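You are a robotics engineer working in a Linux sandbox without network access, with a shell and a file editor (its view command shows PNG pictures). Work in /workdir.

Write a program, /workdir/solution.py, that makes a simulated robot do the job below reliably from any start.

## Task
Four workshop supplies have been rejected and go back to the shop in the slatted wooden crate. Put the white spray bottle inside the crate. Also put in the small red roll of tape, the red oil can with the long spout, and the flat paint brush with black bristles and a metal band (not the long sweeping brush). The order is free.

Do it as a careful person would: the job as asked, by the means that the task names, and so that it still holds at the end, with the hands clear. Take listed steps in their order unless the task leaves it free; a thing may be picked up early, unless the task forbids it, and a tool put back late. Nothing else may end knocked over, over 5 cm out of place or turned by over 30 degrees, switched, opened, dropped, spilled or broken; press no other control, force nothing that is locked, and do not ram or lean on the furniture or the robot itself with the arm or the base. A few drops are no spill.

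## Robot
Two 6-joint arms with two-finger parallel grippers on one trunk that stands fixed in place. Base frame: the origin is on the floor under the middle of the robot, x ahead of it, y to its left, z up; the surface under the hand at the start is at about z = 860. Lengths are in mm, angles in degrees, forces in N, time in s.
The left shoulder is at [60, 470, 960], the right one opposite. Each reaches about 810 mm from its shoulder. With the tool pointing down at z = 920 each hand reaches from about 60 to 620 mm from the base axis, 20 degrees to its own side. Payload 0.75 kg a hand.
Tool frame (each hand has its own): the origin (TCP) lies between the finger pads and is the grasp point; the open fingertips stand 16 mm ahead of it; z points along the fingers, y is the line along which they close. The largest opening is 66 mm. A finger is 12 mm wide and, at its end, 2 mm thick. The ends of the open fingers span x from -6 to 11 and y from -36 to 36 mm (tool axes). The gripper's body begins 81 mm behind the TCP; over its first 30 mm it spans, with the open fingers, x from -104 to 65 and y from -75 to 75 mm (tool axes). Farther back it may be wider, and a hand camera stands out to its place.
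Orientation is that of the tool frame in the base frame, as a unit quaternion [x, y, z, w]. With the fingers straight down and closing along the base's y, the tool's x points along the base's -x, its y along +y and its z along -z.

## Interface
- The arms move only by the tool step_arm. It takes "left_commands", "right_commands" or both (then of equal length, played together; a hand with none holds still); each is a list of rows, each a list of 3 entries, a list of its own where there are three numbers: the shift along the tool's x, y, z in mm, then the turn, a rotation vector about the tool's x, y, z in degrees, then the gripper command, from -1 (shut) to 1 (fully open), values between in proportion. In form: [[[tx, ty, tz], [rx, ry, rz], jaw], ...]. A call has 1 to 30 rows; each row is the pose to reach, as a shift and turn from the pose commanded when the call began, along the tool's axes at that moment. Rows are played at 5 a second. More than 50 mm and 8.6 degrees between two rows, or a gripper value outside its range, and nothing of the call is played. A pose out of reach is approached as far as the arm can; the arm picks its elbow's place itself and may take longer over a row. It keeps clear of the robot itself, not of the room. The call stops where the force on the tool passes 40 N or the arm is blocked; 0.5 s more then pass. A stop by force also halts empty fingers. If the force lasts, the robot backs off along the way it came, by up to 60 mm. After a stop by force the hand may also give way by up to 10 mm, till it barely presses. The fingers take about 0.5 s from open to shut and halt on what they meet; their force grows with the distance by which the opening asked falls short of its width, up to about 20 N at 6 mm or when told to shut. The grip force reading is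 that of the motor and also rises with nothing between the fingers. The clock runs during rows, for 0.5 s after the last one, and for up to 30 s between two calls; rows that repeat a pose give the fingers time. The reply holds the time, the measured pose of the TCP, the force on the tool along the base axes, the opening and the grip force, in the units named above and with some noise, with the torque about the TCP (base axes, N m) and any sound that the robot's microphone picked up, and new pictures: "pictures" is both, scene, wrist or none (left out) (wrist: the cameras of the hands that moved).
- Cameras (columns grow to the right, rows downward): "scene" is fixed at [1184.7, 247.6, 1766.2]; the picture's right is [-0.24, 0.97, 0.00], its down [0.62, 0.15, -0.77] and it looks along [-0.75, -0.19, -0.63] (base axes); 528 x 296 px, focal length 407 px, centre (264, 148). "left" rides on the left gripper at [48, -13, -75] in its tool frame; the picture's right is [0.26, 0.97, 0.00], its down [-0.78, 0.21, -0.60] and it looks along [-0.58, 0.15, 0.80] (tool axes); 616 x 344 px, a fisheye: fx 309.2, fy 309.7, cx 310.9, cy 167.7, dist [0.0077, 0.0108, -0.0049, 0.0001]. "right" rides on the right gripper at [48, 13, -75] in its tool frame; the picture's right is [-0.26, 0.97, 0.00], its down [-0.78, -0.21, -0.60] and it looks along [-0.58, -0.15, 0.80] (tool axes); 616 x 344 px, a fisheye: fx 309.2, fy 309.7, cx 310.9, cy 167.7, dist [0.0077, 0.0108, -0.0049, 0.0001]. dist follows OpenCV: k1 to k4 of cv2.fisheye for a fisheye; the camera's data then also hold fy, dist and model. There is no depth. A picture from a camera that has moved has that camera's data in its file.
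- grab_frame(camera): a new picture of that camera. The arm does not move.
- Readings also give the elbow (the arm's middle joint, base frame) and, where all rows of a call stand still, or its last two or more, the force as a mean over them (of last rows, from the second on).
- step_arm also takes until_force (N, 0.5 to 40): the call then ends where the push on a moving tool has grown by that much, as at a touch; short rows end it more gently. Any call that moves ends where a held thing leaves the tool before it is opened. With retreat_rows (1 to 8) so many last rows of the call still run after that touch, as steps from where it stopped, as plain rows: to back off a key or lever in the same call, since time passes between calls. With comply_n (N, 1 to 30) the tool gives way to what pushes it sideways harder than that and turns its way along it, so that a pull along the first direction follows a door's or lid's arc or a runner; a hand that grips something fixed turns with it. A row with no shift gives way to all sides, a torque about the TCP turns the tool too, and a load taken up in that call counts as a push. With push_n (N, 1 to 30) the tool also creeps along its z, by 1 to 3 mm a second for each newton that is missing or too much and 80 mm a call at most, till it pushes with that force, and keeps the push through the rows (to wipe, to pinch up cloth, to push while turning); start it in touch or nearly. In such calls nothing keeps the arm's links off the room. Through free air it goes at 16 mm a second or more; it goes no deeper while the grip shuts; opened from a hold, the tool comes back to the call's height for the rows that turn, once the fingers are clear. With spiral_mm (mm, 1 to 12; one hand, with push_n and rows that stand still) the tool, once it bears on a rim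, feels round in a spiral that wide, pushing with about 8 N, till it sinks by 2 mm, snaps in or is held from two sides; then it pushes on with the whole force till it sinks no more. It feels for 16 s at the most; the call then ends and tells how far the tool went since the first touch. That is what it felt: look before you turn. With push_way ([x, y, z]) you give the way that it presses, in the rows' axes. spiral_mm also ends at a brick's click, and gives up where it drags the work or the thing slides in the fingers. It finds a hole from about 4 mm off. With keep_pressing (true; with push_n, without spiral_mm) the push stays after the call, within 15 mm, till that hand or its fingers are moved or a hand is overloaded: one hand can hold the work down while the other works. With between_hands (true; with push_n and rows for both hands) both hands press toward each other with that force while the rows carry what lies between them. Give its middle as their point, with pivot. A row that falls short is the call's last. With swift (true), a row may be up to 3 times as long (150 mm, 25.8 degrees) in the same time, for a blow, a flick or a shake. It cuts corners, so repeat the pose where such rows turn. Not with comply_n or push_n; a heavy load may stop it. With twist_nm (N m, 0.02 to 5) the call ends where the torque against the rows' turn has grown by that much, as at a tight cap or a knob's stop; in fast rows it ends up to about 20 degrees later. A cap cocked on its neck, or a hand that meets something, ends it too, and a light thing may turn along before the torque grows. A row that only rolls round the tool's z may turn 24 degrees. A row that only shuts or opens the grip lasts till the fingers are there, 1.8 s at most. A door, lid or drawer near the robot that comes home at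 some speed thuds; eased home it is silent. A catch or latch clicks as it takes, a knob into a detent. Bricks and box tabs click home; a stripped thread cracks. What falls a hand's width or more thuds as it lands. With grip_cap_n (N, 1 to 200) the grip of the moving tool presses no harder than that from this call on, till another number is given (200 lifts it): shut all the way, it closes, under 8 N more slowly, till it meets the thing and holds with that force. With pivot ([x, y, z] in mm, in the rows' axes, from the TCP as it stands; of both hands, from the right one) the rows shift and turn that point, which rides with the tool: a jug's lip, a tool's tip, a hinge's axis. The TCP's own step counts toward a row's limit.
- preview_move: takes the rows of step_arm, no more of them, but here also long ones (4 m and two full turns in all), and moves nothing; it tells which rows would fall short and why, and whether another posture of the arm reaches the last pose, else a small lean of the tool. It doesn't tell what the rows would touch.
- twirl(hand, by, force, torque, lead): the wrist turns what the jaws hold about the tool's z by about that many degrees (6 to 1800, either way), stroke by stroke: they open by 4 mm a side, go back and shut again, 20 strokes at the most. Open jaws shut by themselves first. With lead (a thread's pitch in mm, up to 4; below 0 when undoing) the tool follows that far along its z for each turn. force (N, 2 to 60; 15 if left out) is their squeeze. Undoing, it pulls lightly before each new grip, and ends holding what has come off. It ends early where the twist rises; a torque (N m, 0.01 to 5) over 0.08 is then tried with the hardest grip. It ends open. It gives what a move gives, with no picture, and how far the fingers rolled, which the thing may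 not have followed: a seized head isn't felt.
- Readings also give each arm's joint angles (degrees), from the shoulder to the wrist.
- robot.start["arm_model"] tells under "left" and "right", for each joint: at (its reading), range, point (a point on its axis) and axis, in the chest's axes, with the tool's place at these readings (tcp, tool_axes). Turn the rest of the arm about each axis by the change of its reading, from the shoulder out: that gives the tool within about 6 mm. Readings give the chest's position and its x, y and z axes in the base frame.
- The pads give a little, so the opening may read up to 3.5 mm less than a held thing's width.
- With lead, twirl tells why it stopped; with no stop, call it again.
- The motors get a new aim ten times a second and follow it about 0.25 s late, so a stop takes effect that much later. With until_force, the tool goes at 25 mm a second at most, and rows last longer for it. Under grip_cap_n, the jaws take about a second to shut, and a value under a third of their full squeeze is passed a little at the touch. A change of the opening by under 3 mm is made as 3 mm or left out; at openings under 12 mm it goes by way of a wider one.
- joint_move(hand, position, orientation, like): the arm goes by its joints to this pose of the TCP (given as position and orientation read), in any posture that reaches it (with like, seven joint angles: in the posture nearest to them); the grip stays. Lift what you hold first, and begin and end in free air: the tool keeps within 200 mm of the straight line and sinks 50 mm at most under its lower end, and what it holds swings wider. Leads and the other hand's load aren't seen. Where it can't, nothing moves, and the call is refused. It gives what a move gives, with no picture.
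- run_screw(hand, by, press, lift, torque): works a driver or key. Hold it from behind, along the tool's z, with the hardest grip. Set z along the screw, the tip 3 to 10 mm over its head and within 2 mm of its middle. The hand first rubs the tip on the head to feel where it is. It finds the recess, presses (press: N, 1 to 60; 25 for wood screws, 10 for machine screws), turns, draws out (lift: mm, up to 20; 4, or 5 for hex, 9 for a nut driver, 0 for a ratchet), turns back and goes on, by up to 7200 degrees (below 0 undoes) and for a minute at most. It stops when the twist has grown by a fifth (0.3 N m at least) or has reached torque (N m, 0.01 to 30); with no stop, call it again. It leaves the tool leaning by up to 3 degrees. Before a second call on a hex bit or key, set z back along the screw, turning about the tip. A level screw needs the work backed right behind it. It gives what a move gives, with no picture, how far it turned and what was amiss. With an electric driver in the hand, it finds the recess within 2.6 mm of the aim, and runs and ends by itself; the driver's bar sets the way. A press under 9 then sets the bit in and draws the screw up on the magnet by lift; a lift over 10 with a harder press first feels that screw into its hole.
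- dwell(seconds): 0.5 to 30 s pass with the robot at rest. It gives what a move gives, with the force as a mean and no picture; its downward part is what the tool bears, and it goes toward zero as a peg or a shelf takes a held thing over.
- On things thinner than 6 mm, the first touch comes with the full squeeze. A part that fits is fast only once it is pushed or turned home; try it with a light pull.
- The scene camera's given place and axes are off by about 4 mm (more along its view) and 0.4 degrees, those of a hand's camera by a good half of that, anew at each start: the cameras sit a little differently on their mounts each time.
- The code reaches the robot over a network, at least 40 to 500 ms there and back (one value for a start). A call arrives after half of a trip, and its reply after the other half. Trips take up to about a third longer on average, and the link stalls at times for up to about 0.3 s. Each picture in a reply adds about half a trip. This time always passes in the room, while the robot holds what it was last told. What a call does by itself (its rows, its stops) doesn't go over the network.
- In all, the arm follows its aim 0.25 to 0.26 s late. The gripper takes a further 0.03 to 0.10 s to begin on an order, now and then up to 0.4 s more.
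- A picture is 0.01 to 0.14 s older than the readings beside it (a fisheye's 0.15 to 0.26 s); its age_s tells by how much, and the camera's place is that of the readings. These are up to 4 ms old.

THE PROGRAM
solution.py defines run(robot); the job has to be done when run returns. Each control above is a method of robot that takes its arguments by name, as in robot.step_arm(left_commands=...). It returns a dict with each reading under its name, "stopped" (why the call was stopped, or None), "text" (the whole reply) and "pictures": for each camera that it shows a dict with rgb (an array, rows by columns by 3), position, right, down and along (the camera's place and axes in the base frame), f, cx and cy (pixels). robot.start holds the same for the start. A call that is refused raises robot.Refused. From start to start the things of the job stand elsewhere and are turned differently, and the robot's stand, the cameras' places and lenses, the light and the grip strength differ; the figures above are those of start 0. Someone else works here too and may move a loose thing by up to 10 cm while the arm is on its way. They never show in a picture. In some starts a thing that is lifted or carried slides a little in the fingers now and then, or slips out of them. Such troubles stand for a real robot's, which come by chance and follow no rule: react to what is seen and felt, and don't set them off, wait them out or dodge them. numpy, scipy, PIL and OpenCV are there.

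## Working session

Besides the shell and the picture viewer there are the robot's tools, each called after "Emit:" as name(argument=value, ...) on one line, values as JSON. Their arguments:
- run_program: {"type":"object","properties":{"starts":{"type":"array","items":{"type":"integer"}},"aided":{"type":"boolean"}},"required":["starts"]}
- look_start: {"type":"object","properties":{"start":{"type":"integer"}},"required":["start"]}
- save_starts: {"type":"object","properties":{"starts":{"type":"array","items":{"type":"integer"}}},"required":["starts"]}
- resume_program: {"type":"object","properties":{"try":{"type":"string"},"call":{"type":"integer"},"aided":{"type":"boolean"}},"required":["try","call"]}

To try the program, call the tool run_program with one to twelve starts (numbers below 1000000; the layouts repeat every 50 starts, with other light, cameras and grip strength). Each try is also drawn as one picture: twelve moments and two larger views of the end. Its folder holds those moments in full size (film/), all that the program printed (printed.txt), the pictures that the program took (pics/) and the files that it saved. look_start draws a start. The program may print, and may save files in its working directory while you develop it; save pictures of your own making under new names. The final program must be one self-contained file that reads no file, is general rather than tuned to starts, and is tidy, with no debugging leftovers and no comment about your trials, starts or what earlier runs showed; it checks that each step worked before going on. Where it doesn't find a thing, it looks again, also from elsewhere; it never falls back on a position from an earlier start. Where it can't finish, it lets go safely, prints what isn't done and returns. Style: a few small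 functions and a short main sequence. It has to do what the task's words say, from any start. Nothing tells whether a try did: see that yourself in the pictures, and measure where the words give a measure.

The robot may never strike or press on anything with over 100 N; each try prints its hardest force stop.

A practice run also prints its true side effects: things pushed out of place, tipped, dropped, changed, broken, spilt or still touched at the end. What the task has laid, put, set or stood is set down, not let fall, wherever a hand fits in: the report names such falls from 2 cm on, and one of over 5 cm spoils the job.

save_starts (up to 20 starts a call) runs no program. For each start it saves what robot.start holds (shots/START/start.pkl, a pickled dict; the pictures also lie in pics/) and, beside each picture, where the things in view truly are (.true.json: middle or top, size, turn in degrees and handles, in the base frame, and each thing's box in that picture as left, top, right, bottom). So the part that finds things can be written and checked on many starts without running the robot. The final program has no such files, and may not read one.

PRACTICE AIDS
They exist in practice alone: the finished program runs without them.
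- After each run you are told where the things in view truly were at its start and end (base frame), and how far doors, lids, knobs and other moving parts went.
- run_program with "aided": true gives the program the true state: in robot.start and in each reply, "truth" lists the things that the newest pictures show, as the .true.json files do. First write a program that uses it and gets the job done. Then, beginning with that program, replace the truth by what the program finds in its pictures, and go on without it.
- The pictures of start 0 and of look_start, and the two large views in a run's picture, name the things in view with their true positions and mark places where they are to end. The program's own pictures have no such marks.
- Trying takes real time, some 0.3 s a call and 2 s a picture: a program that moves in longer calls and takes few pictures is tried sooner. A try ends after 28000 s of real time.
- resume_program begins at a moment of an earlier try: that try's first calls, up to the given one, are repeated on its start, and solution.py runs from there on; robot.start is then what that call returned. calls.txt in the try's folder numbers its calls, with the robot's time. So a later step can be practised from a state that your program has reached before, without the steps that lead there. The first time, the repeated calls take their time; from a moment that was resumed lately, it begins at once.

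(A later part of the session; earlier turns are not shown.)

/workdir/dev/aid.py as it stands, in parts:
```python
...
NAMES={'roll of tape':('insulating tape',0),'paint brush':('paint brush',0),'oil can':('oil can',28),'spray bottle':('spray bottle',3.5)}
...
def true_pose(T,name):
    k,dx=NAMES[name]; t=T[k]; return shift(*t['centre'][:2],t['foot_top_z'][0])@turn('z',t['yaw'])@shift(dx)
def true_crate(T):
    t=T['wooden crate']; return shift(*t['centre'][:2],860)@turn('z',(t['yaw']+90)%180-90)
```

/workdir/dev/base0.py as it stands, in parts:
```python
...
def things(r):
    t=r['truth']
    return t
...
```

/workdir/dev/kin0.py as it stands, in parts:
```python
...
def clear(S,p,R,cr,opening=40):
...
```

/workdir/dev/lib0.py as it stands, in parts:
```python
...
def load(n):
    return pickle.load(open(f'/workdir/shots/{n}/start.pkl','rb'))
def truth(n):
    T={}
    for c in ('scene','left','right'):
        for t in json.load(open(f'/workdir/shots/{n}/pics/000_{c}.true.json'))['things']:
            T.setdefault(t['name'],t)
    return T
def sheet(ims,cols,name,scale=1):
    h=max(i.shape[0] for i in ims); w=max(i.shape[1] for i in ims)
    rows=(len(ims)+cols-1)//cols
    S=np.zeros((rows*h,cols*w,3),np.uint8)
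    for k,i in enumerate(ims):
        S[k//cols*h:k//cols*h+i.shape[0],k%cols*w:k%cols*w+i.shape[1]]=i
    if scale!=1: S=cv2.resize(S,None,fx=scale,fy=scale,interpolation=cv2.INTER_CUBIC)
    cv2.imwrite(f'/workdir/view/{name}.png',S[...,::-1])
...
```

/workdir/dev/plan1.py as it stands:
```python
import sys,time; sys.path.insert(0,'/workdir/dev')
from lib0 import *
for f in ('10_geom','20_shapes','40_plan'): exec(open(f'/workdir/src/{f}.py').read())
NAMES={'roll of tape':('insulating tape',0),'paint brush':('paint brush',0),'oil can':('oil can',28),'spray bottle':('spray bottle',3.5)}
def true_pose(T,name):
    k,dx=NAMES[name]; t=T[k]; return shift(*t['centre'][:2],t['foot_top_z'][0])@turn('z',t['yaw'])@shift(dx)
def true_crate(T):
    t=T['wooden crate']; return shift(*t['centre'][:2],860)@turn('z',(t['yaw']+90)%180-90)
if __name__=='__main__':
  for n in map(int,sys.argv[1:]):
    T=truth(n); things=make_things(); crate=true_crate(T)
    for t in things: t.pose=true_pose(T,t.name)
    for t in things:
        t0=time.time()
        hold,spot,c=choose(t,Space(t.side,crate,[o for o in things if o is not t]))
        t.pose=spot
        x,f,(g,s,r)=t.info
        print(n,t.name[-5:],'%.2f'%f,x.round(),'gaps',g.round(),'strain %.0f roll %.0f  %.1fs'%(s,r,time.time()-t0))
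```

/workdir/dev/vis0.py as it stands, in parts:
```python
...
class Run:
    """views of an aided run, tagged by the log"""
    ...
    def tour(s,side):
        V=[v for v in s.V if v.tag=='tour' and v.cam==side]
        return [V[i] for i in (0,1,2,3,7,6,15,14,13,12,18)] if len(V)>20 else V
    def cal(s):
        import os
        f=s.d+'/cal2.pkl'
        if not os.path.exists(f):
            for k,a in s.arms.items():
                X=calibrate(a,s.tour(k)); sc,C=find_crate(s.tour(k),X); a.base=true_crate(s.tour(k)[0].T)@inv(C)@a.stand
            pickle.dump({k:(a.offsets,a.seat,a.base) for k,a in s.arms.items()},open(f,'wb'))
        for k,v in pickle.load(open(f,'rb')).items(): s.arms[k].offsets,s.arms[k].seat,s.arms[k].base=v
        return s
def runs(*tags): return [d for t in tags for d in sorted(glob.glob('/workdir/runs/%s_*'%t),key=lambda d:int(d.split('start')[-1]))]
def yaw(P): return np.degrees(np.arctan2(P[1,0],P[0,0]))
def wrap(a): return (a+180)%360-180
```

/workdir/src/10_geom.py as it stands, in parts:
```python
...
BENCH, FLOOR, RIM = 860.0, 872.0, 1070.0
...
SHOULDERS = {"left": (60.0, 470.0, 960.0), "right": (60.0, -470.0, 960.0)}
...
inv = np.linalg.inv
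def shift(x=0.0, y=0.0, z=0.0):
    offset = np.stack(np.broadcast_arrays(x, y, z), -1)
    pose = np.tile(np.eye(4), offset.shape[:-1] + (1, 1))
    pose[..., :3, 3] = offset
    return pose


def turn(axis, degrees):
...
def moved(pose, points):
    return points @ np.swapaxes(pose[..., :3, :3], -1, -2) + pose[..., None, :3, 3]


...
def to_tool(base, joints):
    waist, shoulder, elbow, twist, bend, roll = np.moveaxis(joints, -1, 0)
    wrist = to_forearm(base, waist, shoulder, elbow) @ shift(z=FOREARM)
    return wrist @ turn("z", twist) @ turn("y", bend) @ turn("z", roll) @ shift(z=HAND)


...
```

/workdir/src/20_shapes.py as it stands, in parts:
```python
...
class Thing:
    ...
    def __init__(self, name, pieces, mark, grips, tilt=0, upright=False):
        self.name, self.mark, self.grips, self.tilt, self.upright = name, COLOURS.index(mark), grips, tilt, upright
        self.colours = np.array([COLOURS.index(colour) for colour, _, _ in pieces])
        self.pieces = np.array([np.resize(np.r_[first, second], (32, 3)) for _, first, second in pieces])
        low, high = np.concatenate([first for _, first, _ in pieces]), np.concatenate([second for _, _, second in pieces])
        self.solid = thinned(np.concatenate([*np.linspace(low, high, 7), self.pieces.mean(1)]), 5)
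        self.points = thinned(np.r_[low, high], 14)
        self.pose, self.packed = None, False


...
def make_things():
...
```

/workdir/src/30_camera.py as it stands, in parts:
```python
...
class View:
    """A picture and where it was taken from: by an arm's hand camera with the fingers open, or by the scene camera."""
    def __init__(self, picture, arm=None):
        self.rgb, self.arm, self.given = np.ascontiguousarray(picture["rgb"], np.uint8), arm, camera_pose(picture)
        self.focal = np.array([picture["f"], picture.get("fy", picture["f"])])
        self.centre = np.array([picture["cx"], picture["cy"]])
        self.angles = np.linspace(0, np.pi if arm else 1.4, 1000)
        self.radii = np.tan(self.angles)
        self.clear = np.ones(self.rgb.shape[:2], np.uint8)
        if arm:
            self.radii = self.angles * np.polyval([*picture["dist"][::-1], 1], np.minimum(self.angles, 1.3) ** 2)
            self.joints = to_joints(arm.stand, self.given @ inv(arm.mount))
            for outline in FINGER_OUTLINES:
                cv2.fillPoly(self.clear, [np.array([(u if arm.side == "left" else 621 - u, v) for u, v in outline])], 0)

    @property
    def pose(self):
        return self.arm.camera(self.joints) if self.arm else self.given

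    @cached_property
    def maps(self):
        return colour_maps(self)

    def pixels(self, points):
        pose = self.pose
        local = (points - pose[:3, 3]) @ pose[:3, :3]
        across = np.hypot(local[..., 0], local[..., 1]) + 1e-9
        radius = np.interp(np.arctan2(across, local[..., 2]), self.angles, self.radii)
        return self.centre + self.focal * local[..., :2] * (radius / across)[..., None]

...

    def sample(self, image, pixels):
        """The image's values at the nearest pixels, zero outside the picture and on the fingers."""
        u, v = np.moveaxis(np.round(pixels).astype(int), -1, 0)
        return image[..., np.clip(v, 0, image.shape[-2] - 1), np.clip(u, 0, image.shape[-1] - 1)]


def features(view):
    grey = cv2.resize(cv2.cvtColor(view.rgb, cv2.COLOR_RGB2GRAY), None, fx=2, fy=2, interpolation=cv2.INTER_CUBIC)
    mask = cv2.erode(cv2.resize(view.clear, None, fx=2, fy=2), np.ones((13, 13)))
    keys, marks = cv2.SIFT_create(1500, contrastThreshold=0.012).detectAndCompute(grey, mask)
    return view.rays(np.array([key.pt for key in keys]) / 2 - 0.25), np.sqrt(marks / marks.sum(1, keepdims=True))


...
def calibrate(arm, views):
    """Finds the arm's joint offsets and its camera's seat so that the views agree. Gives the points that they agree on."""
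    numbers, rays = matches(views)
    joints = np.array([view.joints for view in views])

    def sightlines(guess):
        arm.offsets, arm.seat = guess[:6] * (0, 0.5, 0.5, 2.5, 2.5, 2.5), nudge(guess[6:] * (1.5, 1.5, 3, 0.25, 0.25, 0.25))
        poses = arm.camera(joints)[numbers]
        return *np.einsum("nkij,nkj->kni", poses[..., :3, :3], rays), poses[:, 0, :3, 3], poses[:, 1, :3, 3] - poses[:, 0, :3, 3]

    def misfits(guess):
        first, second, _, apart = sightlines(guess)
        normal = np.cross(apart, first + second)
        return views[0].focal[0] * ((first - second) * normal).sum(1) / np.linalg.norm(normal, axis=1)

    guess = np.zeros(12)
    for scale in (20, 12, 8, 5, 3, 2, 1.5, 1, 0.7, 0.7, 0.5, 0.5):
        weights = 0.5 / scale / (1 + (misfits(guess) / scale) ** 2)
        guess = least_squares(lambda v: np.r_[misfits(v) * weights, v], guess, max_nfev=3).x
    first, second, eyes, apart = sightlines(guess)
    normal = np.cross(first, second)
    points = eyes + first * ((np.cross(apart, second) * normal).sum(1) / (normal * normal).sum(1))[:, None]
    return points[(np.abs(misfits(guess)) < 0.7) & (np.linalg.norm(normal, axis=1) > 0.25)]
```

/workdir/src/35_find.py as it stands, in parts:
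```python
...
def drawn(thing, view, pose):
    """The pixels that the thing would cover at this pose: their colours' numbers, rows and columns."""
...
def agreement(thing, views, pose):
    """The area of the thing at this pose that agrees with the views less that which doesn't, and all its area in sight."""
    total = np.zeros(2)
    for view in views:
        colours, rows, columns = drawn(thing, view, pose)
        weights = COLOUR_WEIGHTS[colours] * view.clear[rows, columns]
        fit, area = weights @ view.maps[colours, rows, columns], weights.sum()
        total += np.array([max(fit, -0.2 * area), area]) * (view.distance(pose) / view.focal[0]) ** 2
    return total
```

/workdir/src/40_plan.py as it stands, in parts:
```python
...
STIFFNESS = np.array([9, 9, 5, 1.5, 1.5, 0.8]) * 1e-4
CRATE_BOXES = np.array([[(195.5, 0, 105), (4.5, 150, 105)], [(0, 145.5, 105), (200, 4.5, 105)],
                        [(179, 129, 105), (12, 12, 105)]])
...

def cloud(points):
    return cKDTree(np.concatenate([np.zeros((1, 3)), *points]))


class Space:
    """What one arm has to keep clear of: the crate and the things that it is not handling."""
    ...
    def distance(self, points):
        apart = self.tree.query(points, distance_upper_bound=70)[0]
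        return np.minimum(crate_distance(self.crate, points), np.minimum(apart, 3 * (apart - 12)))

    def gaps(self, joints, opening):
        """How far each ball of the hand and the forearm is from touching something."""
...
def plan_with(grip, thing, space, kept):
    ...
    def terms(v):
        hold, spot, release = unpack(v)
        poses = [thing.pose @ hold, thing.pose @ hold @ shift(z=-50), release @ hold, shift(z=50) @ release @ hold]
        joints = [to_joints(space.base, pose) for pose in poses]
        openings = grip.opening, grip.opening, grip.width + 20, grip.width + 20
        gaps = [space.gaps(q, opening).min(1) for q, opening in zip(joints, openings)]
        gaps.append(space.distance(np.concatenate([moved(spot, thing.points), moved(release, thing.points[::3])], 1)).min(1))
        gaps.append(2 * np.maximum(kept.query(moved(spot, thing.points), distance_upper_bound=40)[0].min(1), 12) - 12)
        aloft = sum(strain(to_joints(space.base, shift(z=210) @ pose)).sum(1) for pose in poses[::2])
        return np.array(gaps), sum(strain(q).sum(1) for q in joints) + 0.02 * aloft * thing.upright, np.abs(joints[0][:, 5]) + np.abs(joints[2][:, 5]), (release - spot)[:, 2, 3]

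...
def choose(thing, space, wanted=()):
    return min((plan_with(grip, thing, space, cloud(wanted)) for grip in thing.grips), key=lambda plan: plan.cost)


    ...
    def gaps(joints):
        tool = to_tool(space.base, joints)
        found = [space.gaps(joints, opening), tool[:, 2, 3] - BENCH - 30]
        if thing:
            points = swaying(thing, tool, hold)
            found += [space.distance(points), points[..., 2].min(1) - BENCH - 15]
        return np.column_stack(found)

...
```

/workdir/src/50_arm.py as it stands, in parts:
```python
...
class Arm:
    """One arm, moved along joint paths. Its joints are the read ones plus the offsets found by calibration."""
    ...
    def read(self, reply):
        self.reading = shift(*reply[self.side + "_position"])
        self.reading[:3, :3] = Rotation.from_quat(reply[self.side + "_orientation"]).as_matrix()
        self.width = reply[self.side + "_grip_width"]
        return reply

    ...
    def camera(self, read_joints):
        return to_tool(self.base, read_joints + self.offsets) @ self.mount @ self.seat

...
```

```bash
cd /workdir; python - <<'E'
p='src/35_find.py'; s=open(p).read()
s=s.replace("(view.distance(pose) / view.focal[0]) ** 2","np.sum((pose @ thing.middle - view.pose[:, 3]) ** 2) / view.focal.prod()")
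s+='''

def refine(thing, views, pose, step):
    def at(v):
        return pose @ shift(v[0], v[1]) @ turn("z", v[2])

    options = dict(initial_simplex=(np.eye(4, 3) - 0.25) * step, xatol=step / 15, fatol=np.inf, maxfev=70)
    return at(minimize(lambda v: -agreement(thing, views, at(v))[0], np.zeros(3), method="Nelder-Mead", options=options).x)


def mark_spots(thing, view, height):
    """Where the blobs of the thing's telling colour would put it."""
    _, _, stats, centres = cv2.connectedComponentsWithStats((view.maps[thing.mark] > 0).astype(np.uint8))
    rays = view.rays(centres[1:][stats[1:, cv2.CC_STAT_AREA] > 25]) @ view.pose[:3, :3].T
    rays = rays[rays[:, 2] < -0.15]
    return view.pose[:3, 3] + rays * (height + thing.middle[2] - view.pose[2, 3]) / rays[:, 2:]


def find(thing, views, allowed, height=BENCH):
    """The pose in which the thing fits these views best, among the allowed places, or None if it fits badly."""
    def fit(pose):
        return agreement(thing, views, pose)[0]

    turns = turn("z", np.arange(0, 360, 10))
    starts = [max(shift(*spot) @ turns[::2] @ shift(*-thing.middle[:3]), key=lambda pose: agreement(thing, [view], pose)[0])
              for view in views for spot in mark_spots(thing, view, height) if allowed(spot)]
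    if not starts:
        return None
    pose = max((refine(thing, views, start, 16) for start in sorted(starts, key=fit)[-3:]), key=fit)
    pose = refine(thing, views, max(pose @ turns, key=fit), 6)
    find.info = agreement(thing, views, pose)
    return pose
'''
open(p,'w').write(s)
p='src/20_shapes.py'; s=open(p).read()
s=s.replace("        self.pose, self.packed =","        self.middle = np.append(self.pieces[self.colours == self.mark].mean((0, 1)), 1)\n        self.pose, self.packed =")
open(p,'w').write(s)
p='src/30_camera.py'; s=open(p).read()
a=s.index("    def sample("); b=s.index("def features"); s=s[:a]+"\n"+s[b:]
s=s.replace('''    @property
    def pose(self):
        return self.arm.camera(self.joints) if self.arm else self.given
''','''    def place(self):
        """Takes the camera's pose from the arm's present calibration."""
        self.pose = self.arm.camera(self.joints)
''').replace("self.given = np.ascont","self.pose = np.ascont").replace("self.given @ inv(arm.mount))","self.pose @ inv(arm.mount))\n            self.place()")
s=s.replace('''        pose = self.pose
        local = (points - pose[:3, 3]) @ pose[:3, :3]''','''        local = (points - self.pose[:3, 3]) @ self.pose[:3, :3]''')
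s=s.replace('''    first, second, eyes, apart = sightlines(guess)
''','''    first, second, eyes, apart = sightlines(guess)
    for view in views:
        view.place()
''')
open(p,'w').write(s)
p='dev/vis0.py'; s=open(p).read()
s=s.replace("s.arms[k].base=v\n","s.arms[k].base=v\n        for v in s.V:\n            if v.arm: v.place()\n")
open(p,'w').write(s)
E
cd dev; cat > vis1.py <<'E'
from vis0 import *
for d in runs(*sys.argv[1:]):
    R=Run(d).cal(); out=[]; things=make_things()
    for t in [things[i] for i in (2,3,1,0)]:
        side='right' if t.name[0] in 'rs' else 'left'; T=R.tour(side)[-1].T
        ok=lambda p: 100<p[0]<690 and abs(p[1])<800 and all(np.hypot(*(p-(o.pose@o.middle)[:3])[:2])>55 for o in things if o.pose is not None)
        t0=time.time(); t.pose=P=find(t,R.tour(side),ok); G=true_pose(T,t.name)
        out.append('%s %.2f %5.0f %s %.0f %.1fs |'%(t.name[-4:],find.info[0]/find.info[1],find.info[1],(inv(G)@P)[:2,3],wrap(yaw(P)-yaw(G))*(t.name[0]!='r'),time.time()-t0))
    print(d[-10:],*out)
E
export OMP_NUM_THREADS=1; python -c "
from vis0 import *
for t in make_things(): print(t.name,t.middle,len(t.solid),len(t.points),len(t.pieces))"; time python vis1.py 009 007
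```

```text
roll of tape [-0.  -0.  14.2  1. ] 146 41 3
paint brush [-45.4   0.    8.5   1. ] 207 46 11
oil can [33.7  0.  60.9  1. ] 673 86 19
spray bottle [-23.   -0.  227.5   1. ] 915 128 17
009_start3  can 0.79 34650 [ 1.1 -1.1] -0 1.1s | ttle 0.78 28360 [0.4 2.3] 3 1.2s | rush 0.66 30564 [-4.1 -0.4] -1 0.5s | tape 0.84 11991 [ 1.  -0.9] -0 0.3s |
009_start6  can 0.82 36469 [-0.9 -2. ] -1 1.0s | ttle 0.72 32874 [-0.2 -1.6] -1 1.2s | rush 0.71 21495 [-3.7 -0.3] -0 0.4s | tape 0.82 14096 [0.5 0.8] 0 0.2s |
009_start9  can 0.79 37418 [-2.  1.] -2 0.9s | ttle 0.61 31478 [-0.2 -0.7] -1 1.4s | rush 0.81 32807 [-3.6  1.3] 0 0.5s | tape 0.86 14011 [0.1 1.1] 0 0.3s |
09_start17  can 0.80 44955 [-2.   2.8] -0 0.9s | ttle 0.73 39759 [-2.3 -4.1] -1 1.2s | rush 0.81 31517 [-2.3  0.6] -0 0.5s | tape 0.79 14699 [-2.6  1.2] -0 0.2s |
007_start3  can 0.83 29032 [3.2 0.4] 0 0.7s | ttle 0.80 20962 [0.2 3.4] 1 0.7s | rush 0.65 30087 [-0.5 -0.6] -1 0.3s | tape 0.88 10181 [ 1.3 -0.2] 0 0.2s |
007_start4  can 0.80  7292 [2.7 6. ] 69 0.5s | ttle 0.62 30508 [-2.4  6.1] -2 1.0s | rush 0.70 20325 [ 5.6 -1.5] -1 0.3s | tape 0.83  9782 [-2.  -8.6] 0 0.2s |
007_start6  can 0.82 28026 [-0.3 -3.2] -0 0.7s | ttle 0.55 26314 [-3.1  9.1] -12 1.0s | rush 0.65 12920 [-3.  5.] 1 0.3s | tape 0.25 12521 [13.8 -5.7] 0 0.2s |
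007_start7  can 0.80 31841 [ 2.1 -0.4] -1 0.7s | ttle 0.69  7386 [-1.7  0.8] 1 0.7s | rush 0.13 21251 [29.8 86.4] -92 0.3s | tape 0.88 12198 [0.3 4.1] -0 0.2s |
007_start9  can 0.84 27317 [-1.5  0.3] -2 0.8s | ttle 0.61 26873 [-0.5 -1. ] -1 0.9s | rush 0.86 26195 [-6.1  0.4] -0 0.3s | tape 0.86 12579 [-0.6 -2.3] -0 0.2s |
07_start10  can 0.84 16807 [-1.8  2.2] 3 0.6s | ttle 0.50 21130 [11.9 -7.2] -5 0.8s | rush 0.81 23184 [-3.3 -3.5] -0 0.3s | tape 0.64 14241 [-13.2 -12.2] 0 0.2s |
07_start11  can 0.71 29815 [-79.9   3. ] 0 0.7s | ttle 0.40 21072 [-4.2 -3.1] -0 0.8s | rush 0.76 21262 [46.1 56.2] 1 0.4s | tape 0.69  5761 [-1.9  6.1] 0 0.2s |
07_start17  can 0.81 35049 [-3.1  1.9] -1 0.7s | ttle 0.71 32427 [-3.1 -5.1] -2 0.9s | rush 0.81 26654 [-4.7 -1.7] -0 0.3s | tape 0.78 10647 [-6.9  2.9] -0 0.2s |
real	0m29.186s
user	0m28.711s
sys	0m0.489s
```

```bash
cd /workdir/dev; export OMP_NUM_THREADS=1; cat > tour3.py <<'E'
from vis0 import *
class S: start=load(0)
a=Arm(S,'left'); v=View(S.start['pictures']['left'],a); clear=cv2.erode(v.clear,np.ones((15,15)),borderValue=0)
crates=[(350,0),(450,60),(540,60),(520,-60)]
P=[];CI=[]
for k,(cx,cy) in enumerate(crates):
    for x in range(170,600,30):
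        for y in range(60,720,30):
            if abs(x-cx)<225 and y<cy+175: continue
            for z,w in ((870,1),(1000,1),(1110,1)):
                if z>900 and (y>520 or x<230 or x>540): continue
                P.append((x,y,z)); CI.append((cx,cy))
P=np.array(P,float); CI=np.array(CI,float)
def seen(q):
    v.joints=q; v.place(); u=v.pixels(P); e=v.pose[:3,3]; ins=(u>0).all(1)&(u[:,0]<615)&(u[:,1]<343); u=(u*ins[:,None]).astype(int)
    L=P+np.linspace(0,1,30)[:,None,None]*(e-P); blocked=((np.abs(L[...,:2]-CI)<(200,150)).all(-1)&(L[...,2]<1070)).any(0)
    return ins*clear[u[:,1],u[:,0]]*~blocked*np.minimum(1,(450/np.linalg.norm(P-e,axis=1))**2)
def val(c): return (1-np.exp(-c/1.0)).mean()
base=[(-60,12,44,10,105,-30),(-33,22,32,-10,108,30),(-52,22,24,30,116,60),(-52,22,24,-30,116,-60),(0,-5,68,0,117,0)]
rng=np.random.default_rng(0); Q=rng.uniform((-60,-30,26,-40,100,-150),(50,30,90,40,120,150),(9000,6)).round(); t=to_tool(a.stand,Q)[:,:3,3]
Q=Q[(t[:,2]>1195)&(t[:,0]>150)&(t[:,1]>120)]; print(len(Q)); SS=np.array([seen(q) for q in Q],np.float32)
old=base+[(-36,-3,63,0,114,-35),(-15,-10,60,-35,112,-60),(10,-10,60,35,112,60),(37,-4,68,0,116,82),(13,24,34,0,118,105),(0,-27,83,0,120,-10)]
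c=sum(seen(np.array(q,float)) for q in old); print('old',val(c),(c<.5).mean(),(c<1.5).mean())
c0=sum(seen(np.array(q,float)) for q in base); pick=[]
for n in range(6):
    pick.append(0)
    for it in range(2):
      for k in [n]+list(range(n)):
        c=c0+sum(SS[j] for i,j in enumerate(pick) if i!=k); pick[k]=int((1-np.exp(-(c+SS))).mean(1).argmax())
    c=c0+SS[pick].sum(0); print(n,val(c),(c<.5).mean(),(c<1.5).mean())
for j in pick: print(Q[j],to_tool(a.stand,Q[j])[:3,3])
print(P[c<1][::5])
E
time python tour3.py
```

```text
4851
old 0.9198694924587921 0.0050784856879039705 0.08356417359187442
0 0.743237996668421 0.05216989843028624 0.4293628808864266
1 0.8451563798866928 0.016158818097876268 0.23314866112650046
2 0.9048091332499141 0.0023084025854108957 0.0729455216989843
3 0.9390194296856805 0.0023084025854108957 0.017543859649122806
4 0.9624695219862374 0.0004616805170821791 0.006001846722068329
5 0.9760130719357956 0.0009233610341643582 0.0023084025854108957
[ -35.   11.   34.   10.  106. -133.] [ 378.5  287.8 1299.6]
[  6. -25.  72.  18. 104. 118.] [ 233.4  548.5 1273.9]
[-21. -29.  86. -21. 105. -37.] [ 182.8  348.7 1211.5]
[ 16. -19.  79.   9. 115. 109.] [ 221.9  545.9 1201.9]
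[ -28.    5.   30.   10.  105. -148.] [ 362.6  347.1 1359. ]
[ -20.   -4.   51.  -30.  114. -111.] [ 260.4  299.9 1298.6]
[[590.  60. 870.]]
real	0m18.150s
user	0m13.549s
sys	0m4.489s
```

```bash
cd /workdir/dev; cat plan3.py; cat plan4.py | head -40
```

```text
from plan1 import *
for n in map(int,sys.argv[1:]):
    T=truth(n); things=make_things(); crate=true_crate(T); t0=time.time()
    for t in things: t.pose=true_pose(T,t.name)
    want={}
    for t in things[2:]: want[t]=moved(choose(t,Space(t.side,crate,[]),want.values()).spot,t.solid)
    out=[]
    for t in things:
        want.pop(t,None)
        p=choose(t,Space(t.side,crate,[o for o in things if o is not t]),want.values())
        t.pose=p.spot
        x,(g,s,r,f)=p.info
        out.append('%s%d %3.0f %3.0f %3.0f s%.0f l%3.0f t%3.0f'%(t.name[-3:],t.grips.index(p.grip),g[:2].min(),g[2:4].min(),g[4],s,x[1],x[7]))
    print('%2d'%n,crate[:2,3],' | '.join(out),'%.0fs'%(time.time()-t0),flush=True)
from plan1 import *
for n in map(int,sys.argv[1:]):
    T=truth(n); things=make_things(); crate=true_crate(T); t0=time.time()
    t=things[2]; t.pose=true_pose(T,t.name); sp=Space(t.side,crate,[])
    for label,leans,fac in (('norm',(12,45),(180,)),('60',(12,60),(180,)),('flip',(-45,-5),(0,))):
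      t.leans,t.facings=leans,fac
      hold,spot,c=choose(t,sp); x,f,(g,s,r)=t.info
      qa,qb=to_joints('left',t.pose@hold),to_joints('left',spot@hold)
      print(n,label,'can',t.pose[:2,3],T['oil can']['yaw'],'%.2f'%f,x[1:6].round(),g.round(),'\n     ',qa.round(),sp.gaps(qa[None],66).argmin(),qb.round(),sp.gaps(qb[None],59).argmin())
```

```bash
cd /workdir; python - <<'E'
p='src/40_plan.py'; s=open(p).read()
s=s.replace('''        gaps.append(space.distance(np.concatenate([moved(spot, thing.points), moved(release, thing.points[::3])], 1)).min(1))
''','''        laid = np.concatenate([moved(spot, thing.points), moved(release, thing.points[::3])], 1)
        gaps.append(np.minimum(space.distance(laid), depth_inside(space.crate, laid)).min(1))
''').replace('''def cloud(''','''def depth_inside(crate, points):
    return (INNER_HALVES - np.abs((points - crate[:3, 3]) @ crate[:3, :2])).min(-1)


def cloud(''').replace("CRATE_BOXES = ","INNER_HALVES = np.array([191, 141])\nCRATE_BOXES = ")
open(p,'w').write(s)
E
cd dev; cat > plan3.py <<'E'
from vis0 import *
B={k:shift(*v) for k,v in SHOULDERS.items()}
for n in map(int,sys.argv[1:]):
    T=lib0.truth(n); things=make_things(); crate=true_crate(T); t0=time.time()
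    for t in things: t.pose=true_pose(T,t.name); t.base=B['left' if t.pose[1,3]>crate[1,3] else 'right']
    want={}
    for t in things[2:]: want[t]=moved(choose(t,Space(t.base,crate,[]),want.values()).spot,t.solid)
    out=[]
    for t in things:
        want.pop(t,None)
        p=choose(t,Space(t.base,crate,[o for o in things if o is not t]),want.values())
        t.pose=p.spot
        x,(g,s,r,f)=p.info
        out.append('%s%d %4.1f %3.0f %3.0f %3.0f s%.0f l%3.0f'%(t.name[-3:],t.grips.index(p.grip),p.cost,g[:2].min(),g[2:4].min(),g[4],s,x[1]))
    print('%2d'%n,crate[:2,3],' | '.join(out),'%.0fs'%(time.time()-t0),flush=True)
E
export OMP_NUM_THREADS=1; (python plan3.py $(seq 0 19) > /tmp/p1.txt 2>&1 & python plan3.py $(seq 20 39) > /tmp/p2.txt 2>&1; wait); cat /tmp/p1.txt /tmp/p2.txt
```

```text
 0 [520. -40.] ape0  0.5  89  20  60 s0 l 11 | ush0  1.2  36  11  25 s0 l 17 | can2  2.0  74   1  10 s2 l 38 | tle0  0.3  70  32  23 s1 l 60 15s
 1 [470. -90.] ape0  0.1  94  24  63 s0 l 24 | ush0  1.0  95  12  32 s0 l 26 | can1  1.1  39  12  18 s2 l 45 | tle0  0.1  45  49  25 s0 l 49 15s
 2 [470. -40.] ape0  0.4  95  24  72 s0 l  4 | ush0  0.8  82  15  32 s0 l 26 | can1  1.2  65  16  18 s3 l 45 | tle0  0.2  92  40  22 s0 l 56 15s
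 3 [470.  60.] ape0  1.0  95  11  58 s0 l 19 | ush0  0.3  88  21  39 s0 l 12 | can2  0.9  46  23  18 s2 l -5 | tle0  0.3  56  34  32 s1 l 60 15s
 4 [470. -90.] ape0  0.1  63  22  80 s0 l 24 | ush0  1.0  77  12  32 s0 l 25 | can2  1.2  35   7  22 s2 l 34 | tle0  0.1  70  48  29 s0 l 51 16s
 5 [520.  10.] ape0  0.7  89  18  61 s0 l 16 | ush0  0.7  65  16  34 s0 l 25 | can1  0.8  30  17  18 s2 l 45 | tle0  0.3  85  33  18 s1 l 59 16s
 6 [520. -40.] ape0  0.5  96  20  63 s0 l 11 | ush1  1.1  31  15  28 s0 l 24 | can2  1.2  90   7  18 s2 l 33 | tle0  0.2  49  40  20 s0 l 57 17s
 7 [470. -90.] ape0  0.2  89  23  71 s0 l 25 | ush0  1.0  90  13  29 s0 l 25 | can2  1.2  55   7  22 s2 l 33 | tle0  0.1  79  50  28 s0 l 51 15s
 8 [394. -89.] ape0  0.0  95  40  56 s0 l 19 | ush0  0.8  32  16  36 s0 l  4 | can1  0.8  41  16  13 s1 l 45 | tle0  0.1  71  43  37 s0 l 60 16s
 9 [434. -21.] ape0  0.4  95  27  78 s0 l  5 | ush0  0.4  83  17  44 s0 l 24 | can2  0.8  36  18  20 s2 l 15 | tle0  0.1  59  41  29 s0 l 55 17s
10 [470. -40.] ape0  0.4  95  24  67 s0 l  3 | ush0  1.0  95  12  20 s0 l 14 | can1  0.9  38  16  18 s2 l 45 | tle0  0.1  87  44  26 s0 l 53 13s
11 [449. -26.] ape0  0.5  34  22  73 s0 l 15 | ush0  0.7  90  18  35 s0 l 24 | can1  0.7  34  19  16 s1 l 45 | tle0  0.1  88  40  23 s0 l 55 16s
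12 [513.  34.] ape0  0.7  50  14  45 s0 l 10 | ush0  0.5  81  22  44 s0 l 16 | can0  1.6  12  17  16 s4 l 20 | tle0  0.4  86  39  24 s1 l 60 13s
13 [520.  10.] ape0  0.7  96  19  58 s0 l 15 | ush1  0.7  84  24  37 s0 l 19 | can2  4.8  17  11   5 s17 l  1 | tle0  0.2  95  31  19 s0 l 60 15s
14 [470. -40.] ape0  0.4  79  24  75 s0 l  5 | ush0  0.8  94  15  31 s0 l 27 | can2  1.7  20  14  17 s4 l  9 | tle0  0.2  73  34  23 s0 l 60 16s
15 [470.  60.] ape0  0.8  96  14  56 s0 l 15 | ush1  0.4  73  25  29 s0 l 13 | can0  0.6  63  23  23 s2 l 12 | tle0  0.3  72  31  34 s1 l 60 14s
16 [410.  -7.] ape0  0.2  95  26  45 s0 l  3 | ush0  0.4  87  24  48 s0 l  8 | can1  0.9  13  24  18 s1 l 45 | tle0  0.3  85  31  28 s1 l 60 13s
17 [520. -90.] ape0  0.4  95  25  80 s0 l  5 | ush1  2.2  62   4  22 s1 l 30 | can2  3.1   1  -1  13 s3 l 40 | tle0  0.4  32  47  20 s1 l 53 16s
18 [462. -65.] ape0  0.4  95  30  83 s0 l  4 | ush0  0.7  82  17  22 s0 l 22 | can1  0.7  39  18  18 s1 l 45 | tle0  0.2  26  36  25 s0 l 57 16s
19 [470. -40.] ape0  0.3  95  24  40 s0 l  6 | ush0  0.6  90  20  34 s0 l 23 | can2  1.6   6  15  20 s2 l 23 | tle0  0.3  46  37  36 s1 l 60 14s
20 [351.  29.] ape0  0.2  94  27  45 s0 l  6 | ush0  0.2  95  23  36 s0 l  6 | can1  0.1  82  60  26 s0 l 34 | tle0  0.2  74  41  36 s1 l 60 16s
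21 [470.  60.] ape0  0.9  96  13  63 s0 l 17 | ush0  0.3  84  21  40 s0 l 13 | can2  0.8  17  36  30 s2 l -3 | tle0  0.6  59  37  13 s1 l 60 14s
22 [520. -40.] ape0  0.5  96  19  59 s0 l 10 | ush1  0.9  73  13  28 s0 l 30 | can2  6.4  74   2 -15 s4 l-18 | tle0  0.1  78  33  25 s0 l 59 15s
23 [470.  60.] ape0  0.7  95  17  55 s0 l 13 | ush0  0.3  90  22  39 s0 l 14 | can0  0.8  17  23  26 s2 l 12 | tle0  0.3  85  35  17 s0 l 60 12s
24 [384. -12.] ape0  0.1  96  27  53 s0 l 11 | ush0  0.3  88  21  41 s0 l 24 | can1  0.2  22  47  34 s0 l 45 | tle0  0.1  66  49  34 s0 l 51 15s
25 [520. -90.] ape0  0.3  86  18  52 s0 l 20 | ush0  4.4  22  -1  14 s7 l 18 | can2 19.7  44   3 -18 s63 l-20 | tle0  0.0  72  46  52 s0 l 60 18s
26 [470. -90.] ape0  0.1  96  32  45 s0 l  9 | ush1  1.0  83  16  30 s0 l 27 | can2  5.5  20   1  -7 s10 l  6 | tle0  0.3  90  46  31 s1 l 60 16s
27 [470. -40.] ape0  0.4  87  24  75 s0 l  5 | ush0  0.8  75  15  31 s0 l 26 | can1  1.1  87  13  17 s2 l 45 | tle0  0.1  82  44  22 s0 l 53 17s
28 [363.  47.] ape0  0.3  95  21  59 s0 l 13 | ush0  0.2  89  24  27 s0 l  2 | can0  0.3  18  39  38 s0 l 20 | tle0  0.1  89  43  30 s0 l 54 14s
29 [470. -40.] ape0  0.4  44  24  75 s0 l  7 | ush1  0.8  32  20  37 s0 l 22 | can2  2.4  24   9   2 s4 l  6 | tle0  0.1  79  41  30 s0 l 55 15s
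30 [470.  10.] ape0  0.5  96  20  62 s0 l 13 | ush1  0.4  80  24  37 s0 l  7 | can1  0.3  41  38  32 s1 l 45 | tle0  0.3  65  34  23 s1 l 60 14s
31 [461.  -8.] ape0  0.5  95  20  60 s0 l  3 | ush1  0.6  82  24  44 s0 l  8 | can2  1.8  42   9   6 s3 l-13 | tle0  0.2  51  35  39 s1 l 60 15s
32 [470. -90.] ape0  0.1  95  28  81 s0 l 19 | ush1  1.0  83  17  18 s0 l 25 | can2  2.3   2   8  12 s2 l 33 | tle0  0.2  90  67  37 s1 l 60 17s
33 [455. -71.] ape0  0.2  95  22  58 s0 l 22 | ush0  0.7  53  18  36 s0 l 21 | can1  2.4  12  14  -0 s3 l 41 | tle0  0.2  35  38  40 s1 l 60 18s
34 [549. -36.] ape0  0.6  94  20  59 s0 l 12 | ush1  1.3  94  11  22 s1 l 29 | can2  3.1   9   0   8 s4 l 15 | tle0  0.2  80  31  22 s0 l 60 16s
35 [477. -11.] ape0  0.3  85  20  45 s0 l  1 | ush0  0.7  96  16  27 s0 l 11 | can1  2.1  48   4  18 s6 l 25 | tle0  0.3  66  34  31 s1 l 60 15s
36 [470. -40.] ape0  0.4  80  24  76 s0 l  6 | ush0  0.8  49  14  31 s0 l 26 | can1  1.0  87  15  18 s2 l 45 | tle0  0.2  67  35  24 s0 l 60 15s
37 [518.   2.] ape0  0.7  96  19  59 s0 l 14 | ush1  0.7  74  24  36 s0 l 20 | can2  2.2  16   9   4 s3 l  9 | tle0  0.4  67  32  22 s1 l 60 14s
38 [517.  41.] ape0  0.8  96  15  54 s0 l 14 | ush0  0.6  95  20  39 s0 l 17 | can1  0.5  56  23  26 s1 l 45 | tle0  0.4  91  33  17 s1 l 59 14s
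39 [470. -40.] ape0  0.4  95  25  70 s0 l  3 | ush1  0.7  93  17  24 s0 l 27 | can1  0.4  28  34  32 s1 l 45 | tle0  0.2  84  37  21 s0 l 57 15s
```

```bash
cd /workdir/dev; export OMP_NUM_THREADS=1; cat > vis5.py <<'E'
from vis0 import *
ims=[]
def over(t,v,P,txt):
    im=v.rgb.copy(); c,r,k=drawn(t,v,P); L=np.zeros(im.shape[:2],np.uint8); L[r,k]=c+1
    im[(cv2.morphologyEx(L,cv2.MORPH_GRADIENT,np.ones((2,2)))>0)]=(0,255,255); cv2.putText(im,txt,(4,16),0,.6,(255,255,0),2); return im
for d in runs('007'):
    if d.split('start')[-1] not in ('3','7','9','17'): continue
    R=Run(d).cal(); things={t.name:t for t in make_things()}
    for v in R.V:
        if v.tag not in ('pre','after'): continue
        t=things[v.name]; G=true_pose(v.T,t.name); a0=agreement(t,[v],G)
        P=refine(t,[v],G@shift(3,-3),8); a=agreement(t,[v],P)
        print(R.n,v.tag,t.name[-4:],'%.2f -> %.2f %5.0f'%(a0[0]/a0[1],a[0]/a[1],a[1]),(inv(G)@P)[:2,3],'%.0f'%wrap(yaw(P)-yaw(G)),'shifted',*['%.2f'%np.divide(*agreement(t,[v],G@shift(*s))) for s in ((15,0),(-15,0),(0,15),(0,-15))],v.T[NAMES[t.name][0]].get('tilt'))
        if R.n in (3,17): ims.append(over(t,v,P,v.tag))
sheet(ims,4,'a',.75)
E
python vis5.py
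```

```text
3 pre tape 0.74 -> 0.90  2278 [1.7 2.3] -5 shifted 0.08 -0.20 -0.02 -0.20 0
3 after tape 0.87 -> 0.86  1694 [0.6 0.7] -0 shifted -0.20 -0.01 -0.20 -0.20 0
3 pre rush 0.61 -> 0.65  3360 [-2.3  0.3] -1 shifted 0.34 0.42 -0.03 -0.16 0
3 after rush 0.43 -> 0.45  3094 [-1.  -1.8] -2 shifted 0.34 0.24 -0.20 -0.20 0
3 pre  can 0.55 -> 0.58  3072 [-5.4 -4.2] -2 shifted 0.13 0.37 0.15 0.20 0
3 after  can 0.38 -> 0.61  1217 [ 0.3 -4.8] -0 shifted 0.42 -0.12 -0.20 -0.20 0
3 pre ttle 0.51 -> 0.66  3457 [21.1 -1.8] 1 shifted 0.67 0.01 -0.20 -0.20 0
3 after ttle 0.84 -> 0.45   431 [ 9.6 -0.9] 24 shifted 0.46 0.94 0.44 0.35 0
7 pre tape -0.20 -> nan     0 [ 27.7 -21. ] -7 shifted -0.20 0.64 -0.20 -0.20 0
7 pre tape 0.44 -> 0.84  2266 [0.5 6.3] -1 shifted -0.12 -0.14 0.50 -0.20 0
7 pre tape 0.53 -> 0.87  2256 [1.  4.9] 0 shifted -0.13 -0.13 0.44 -0.20 0
7 after tape 0.87 -> 0.91  2178 [ 1.2 -0.3] 4 shifted -0.10 -0.15 -0.01 -0.03 0
7 pre rush 0.58 -> 0.62  3109 [ 8.4 -2.8] -2 shifted 0.55 0.37 -0.20 -0.09 0
7 pre rush 0.58 -> 0.62  3112 [ 8.1 -2.3] -1 shifted 0.54 0.37 -0.20 -0.08 0
7 pre rush 0.58 -> 0.61  3038 [ 7.  -1.6] -1 shifted 0.55 0.34 -0.20 -0.14 0
7 pre  can 0.67 -> 0.78  1924 [-11.1  -2.6] 2 shifted 0.46 0.59 -0.05 -0.20 0
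7 after  can 0.96 -> 0.83   486 [-7.1 -2.5] 6 shifted 1.00 0.49 0.00 -0.19 0
7 pre ttle 0.59 -> 0.87  2288 [-15.9  -1.5] 1 shifted 0.50 0.78 -0.07 0.37 0
7 after ttle 0.72 -> 0.84  1648 [-67.9  27.9] -19 shifted 0.63 0.75 0.34 0.11 0
9 pre tape -0.20 -> nan     0 [-58.3 -58.3] 40 shifted -0.20 -0.20 0.45 -0.20 0
9 pre tape 0.67 -> 0.93  2146 [ 1.2 -4.2] -6 shifted 0.10 -0.20 -0.20 0.20 0
9 pre tape 0.80 -> 0.88  2058 [ 0.6 -2.3] 2 shifted -0.15 -0.20 -0.14 -0.19 0
9 after tape 0.85 -> 0.88  1834 [ 0.7 -1.2] -4 shifted -0.20 -0.20 -0.00 -0.20 0
9 pre rush 0.59 -> 0.59  2501 [ 3.  -0.7] -0 shifted 0.50 0.41 -0.20 -0.12 0
9 after rush 0.41 -> 0.43  2510 [-2.2 -0.9] -1 shifted 0.32 0.14 -0.20 -0.18 0
9 pre  can 0.57 -> 0.71  3407 [-12.2   2.3] 6 shifted 0.28 0.56 0.35 0.08 0
9 pre  can 0.57 -> 0.74  3151 [-10.6   4.9] 6 shifted 0.35 0.46 0.46 0.07 0
9 pre  can 0.72 -> 0.88  2070 [-0.2 -2.3] 2 shifted 0.40 0.09 -0.20 -0.20 0
9 after  can 0.43 -> 0.61   749 [ 1.3 -1.6] -4 shifted -0.20 -0.20 -0.20 -0.20 0
9 pre ttle -0.10 -> 0.02  1777 [9.9 0.9] -2 shifted -0.03 0.13 -0.20 -0.17 0
9 after ttle 0.86 -> 0.89  1436 [-66.2   4.4] 6 shifted 0.72 0.97 -0.02 0.20 0
17 pre tape -0.20 -> 0.34   529 [13.5 -3.3] 0 shifted 0.34 -0.20 -0.20 -0.18 0
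17 pre tape 0.45 -> 0.89  1546 [0.5 5.3] -6 shifted -0.10 -0.20 -0.12 -0.20 0
17 pre tape 0.70 -> 0.87  2188 [1.8 3.8] 2 shifted -0.20 -0.20 -0.10 -0.20 0
17 after tape 0.66 -> 0.90  2011 [ 3.8 -0.4] -4 shifted 0.18 -0.20 -0.20 -0.12 0
17 pre rush 0.88 -> 0.87  3064 [-2.2 -0.2] -1 shifted 0.72 0.55 0.04 -0.02 0
17 after rush 0.06 -> 0.71  3003 [96.9 -9.1] -2 shifted 0.23 -0.20 -0.20 -0.20 81
17 pre  can 0.56 -> 0.69  3109 [-12.7   1.6] 4 shifted 0.33 0.58 0.17 0.04 0
17 after  can 0.63 -> 0.66   274 [-2.4  1.8] -6 shifted 0.85 0.38 -0.20 -0.20 0
17 pre ttle 0.44 -> 0.53  1988 [ 1.5 -1.3] 1 shifted 0.42 0.71 -0.14 0.16 0
17 after ttle 0.60 -> 0.71  1512 [-31.1  -7.9] 14 shifted 0.50 0.70 -0.11 0.36 0/workdir/dev/vis5.py:13: RuntimeWarning: invalid value encountered in scalar divide
  print(R.n,v.tag,t.name[-4:],'%.2f -> %.2f %5.0f'%(a0[0]/a0[1],a[0]/a[1],a[1]),(inv(G)@P)[:2,3],'%.0f'%wrap(yaw(P)-yaw(G)),'shifted',*['%.2f'%np.divide(*agreement(t,[v],G@shift(*s))) for s in ((15,0),(-15,0),(0,15),(0,-15))],v.T[NAMES[t.name][0]].get('tilt'))
```

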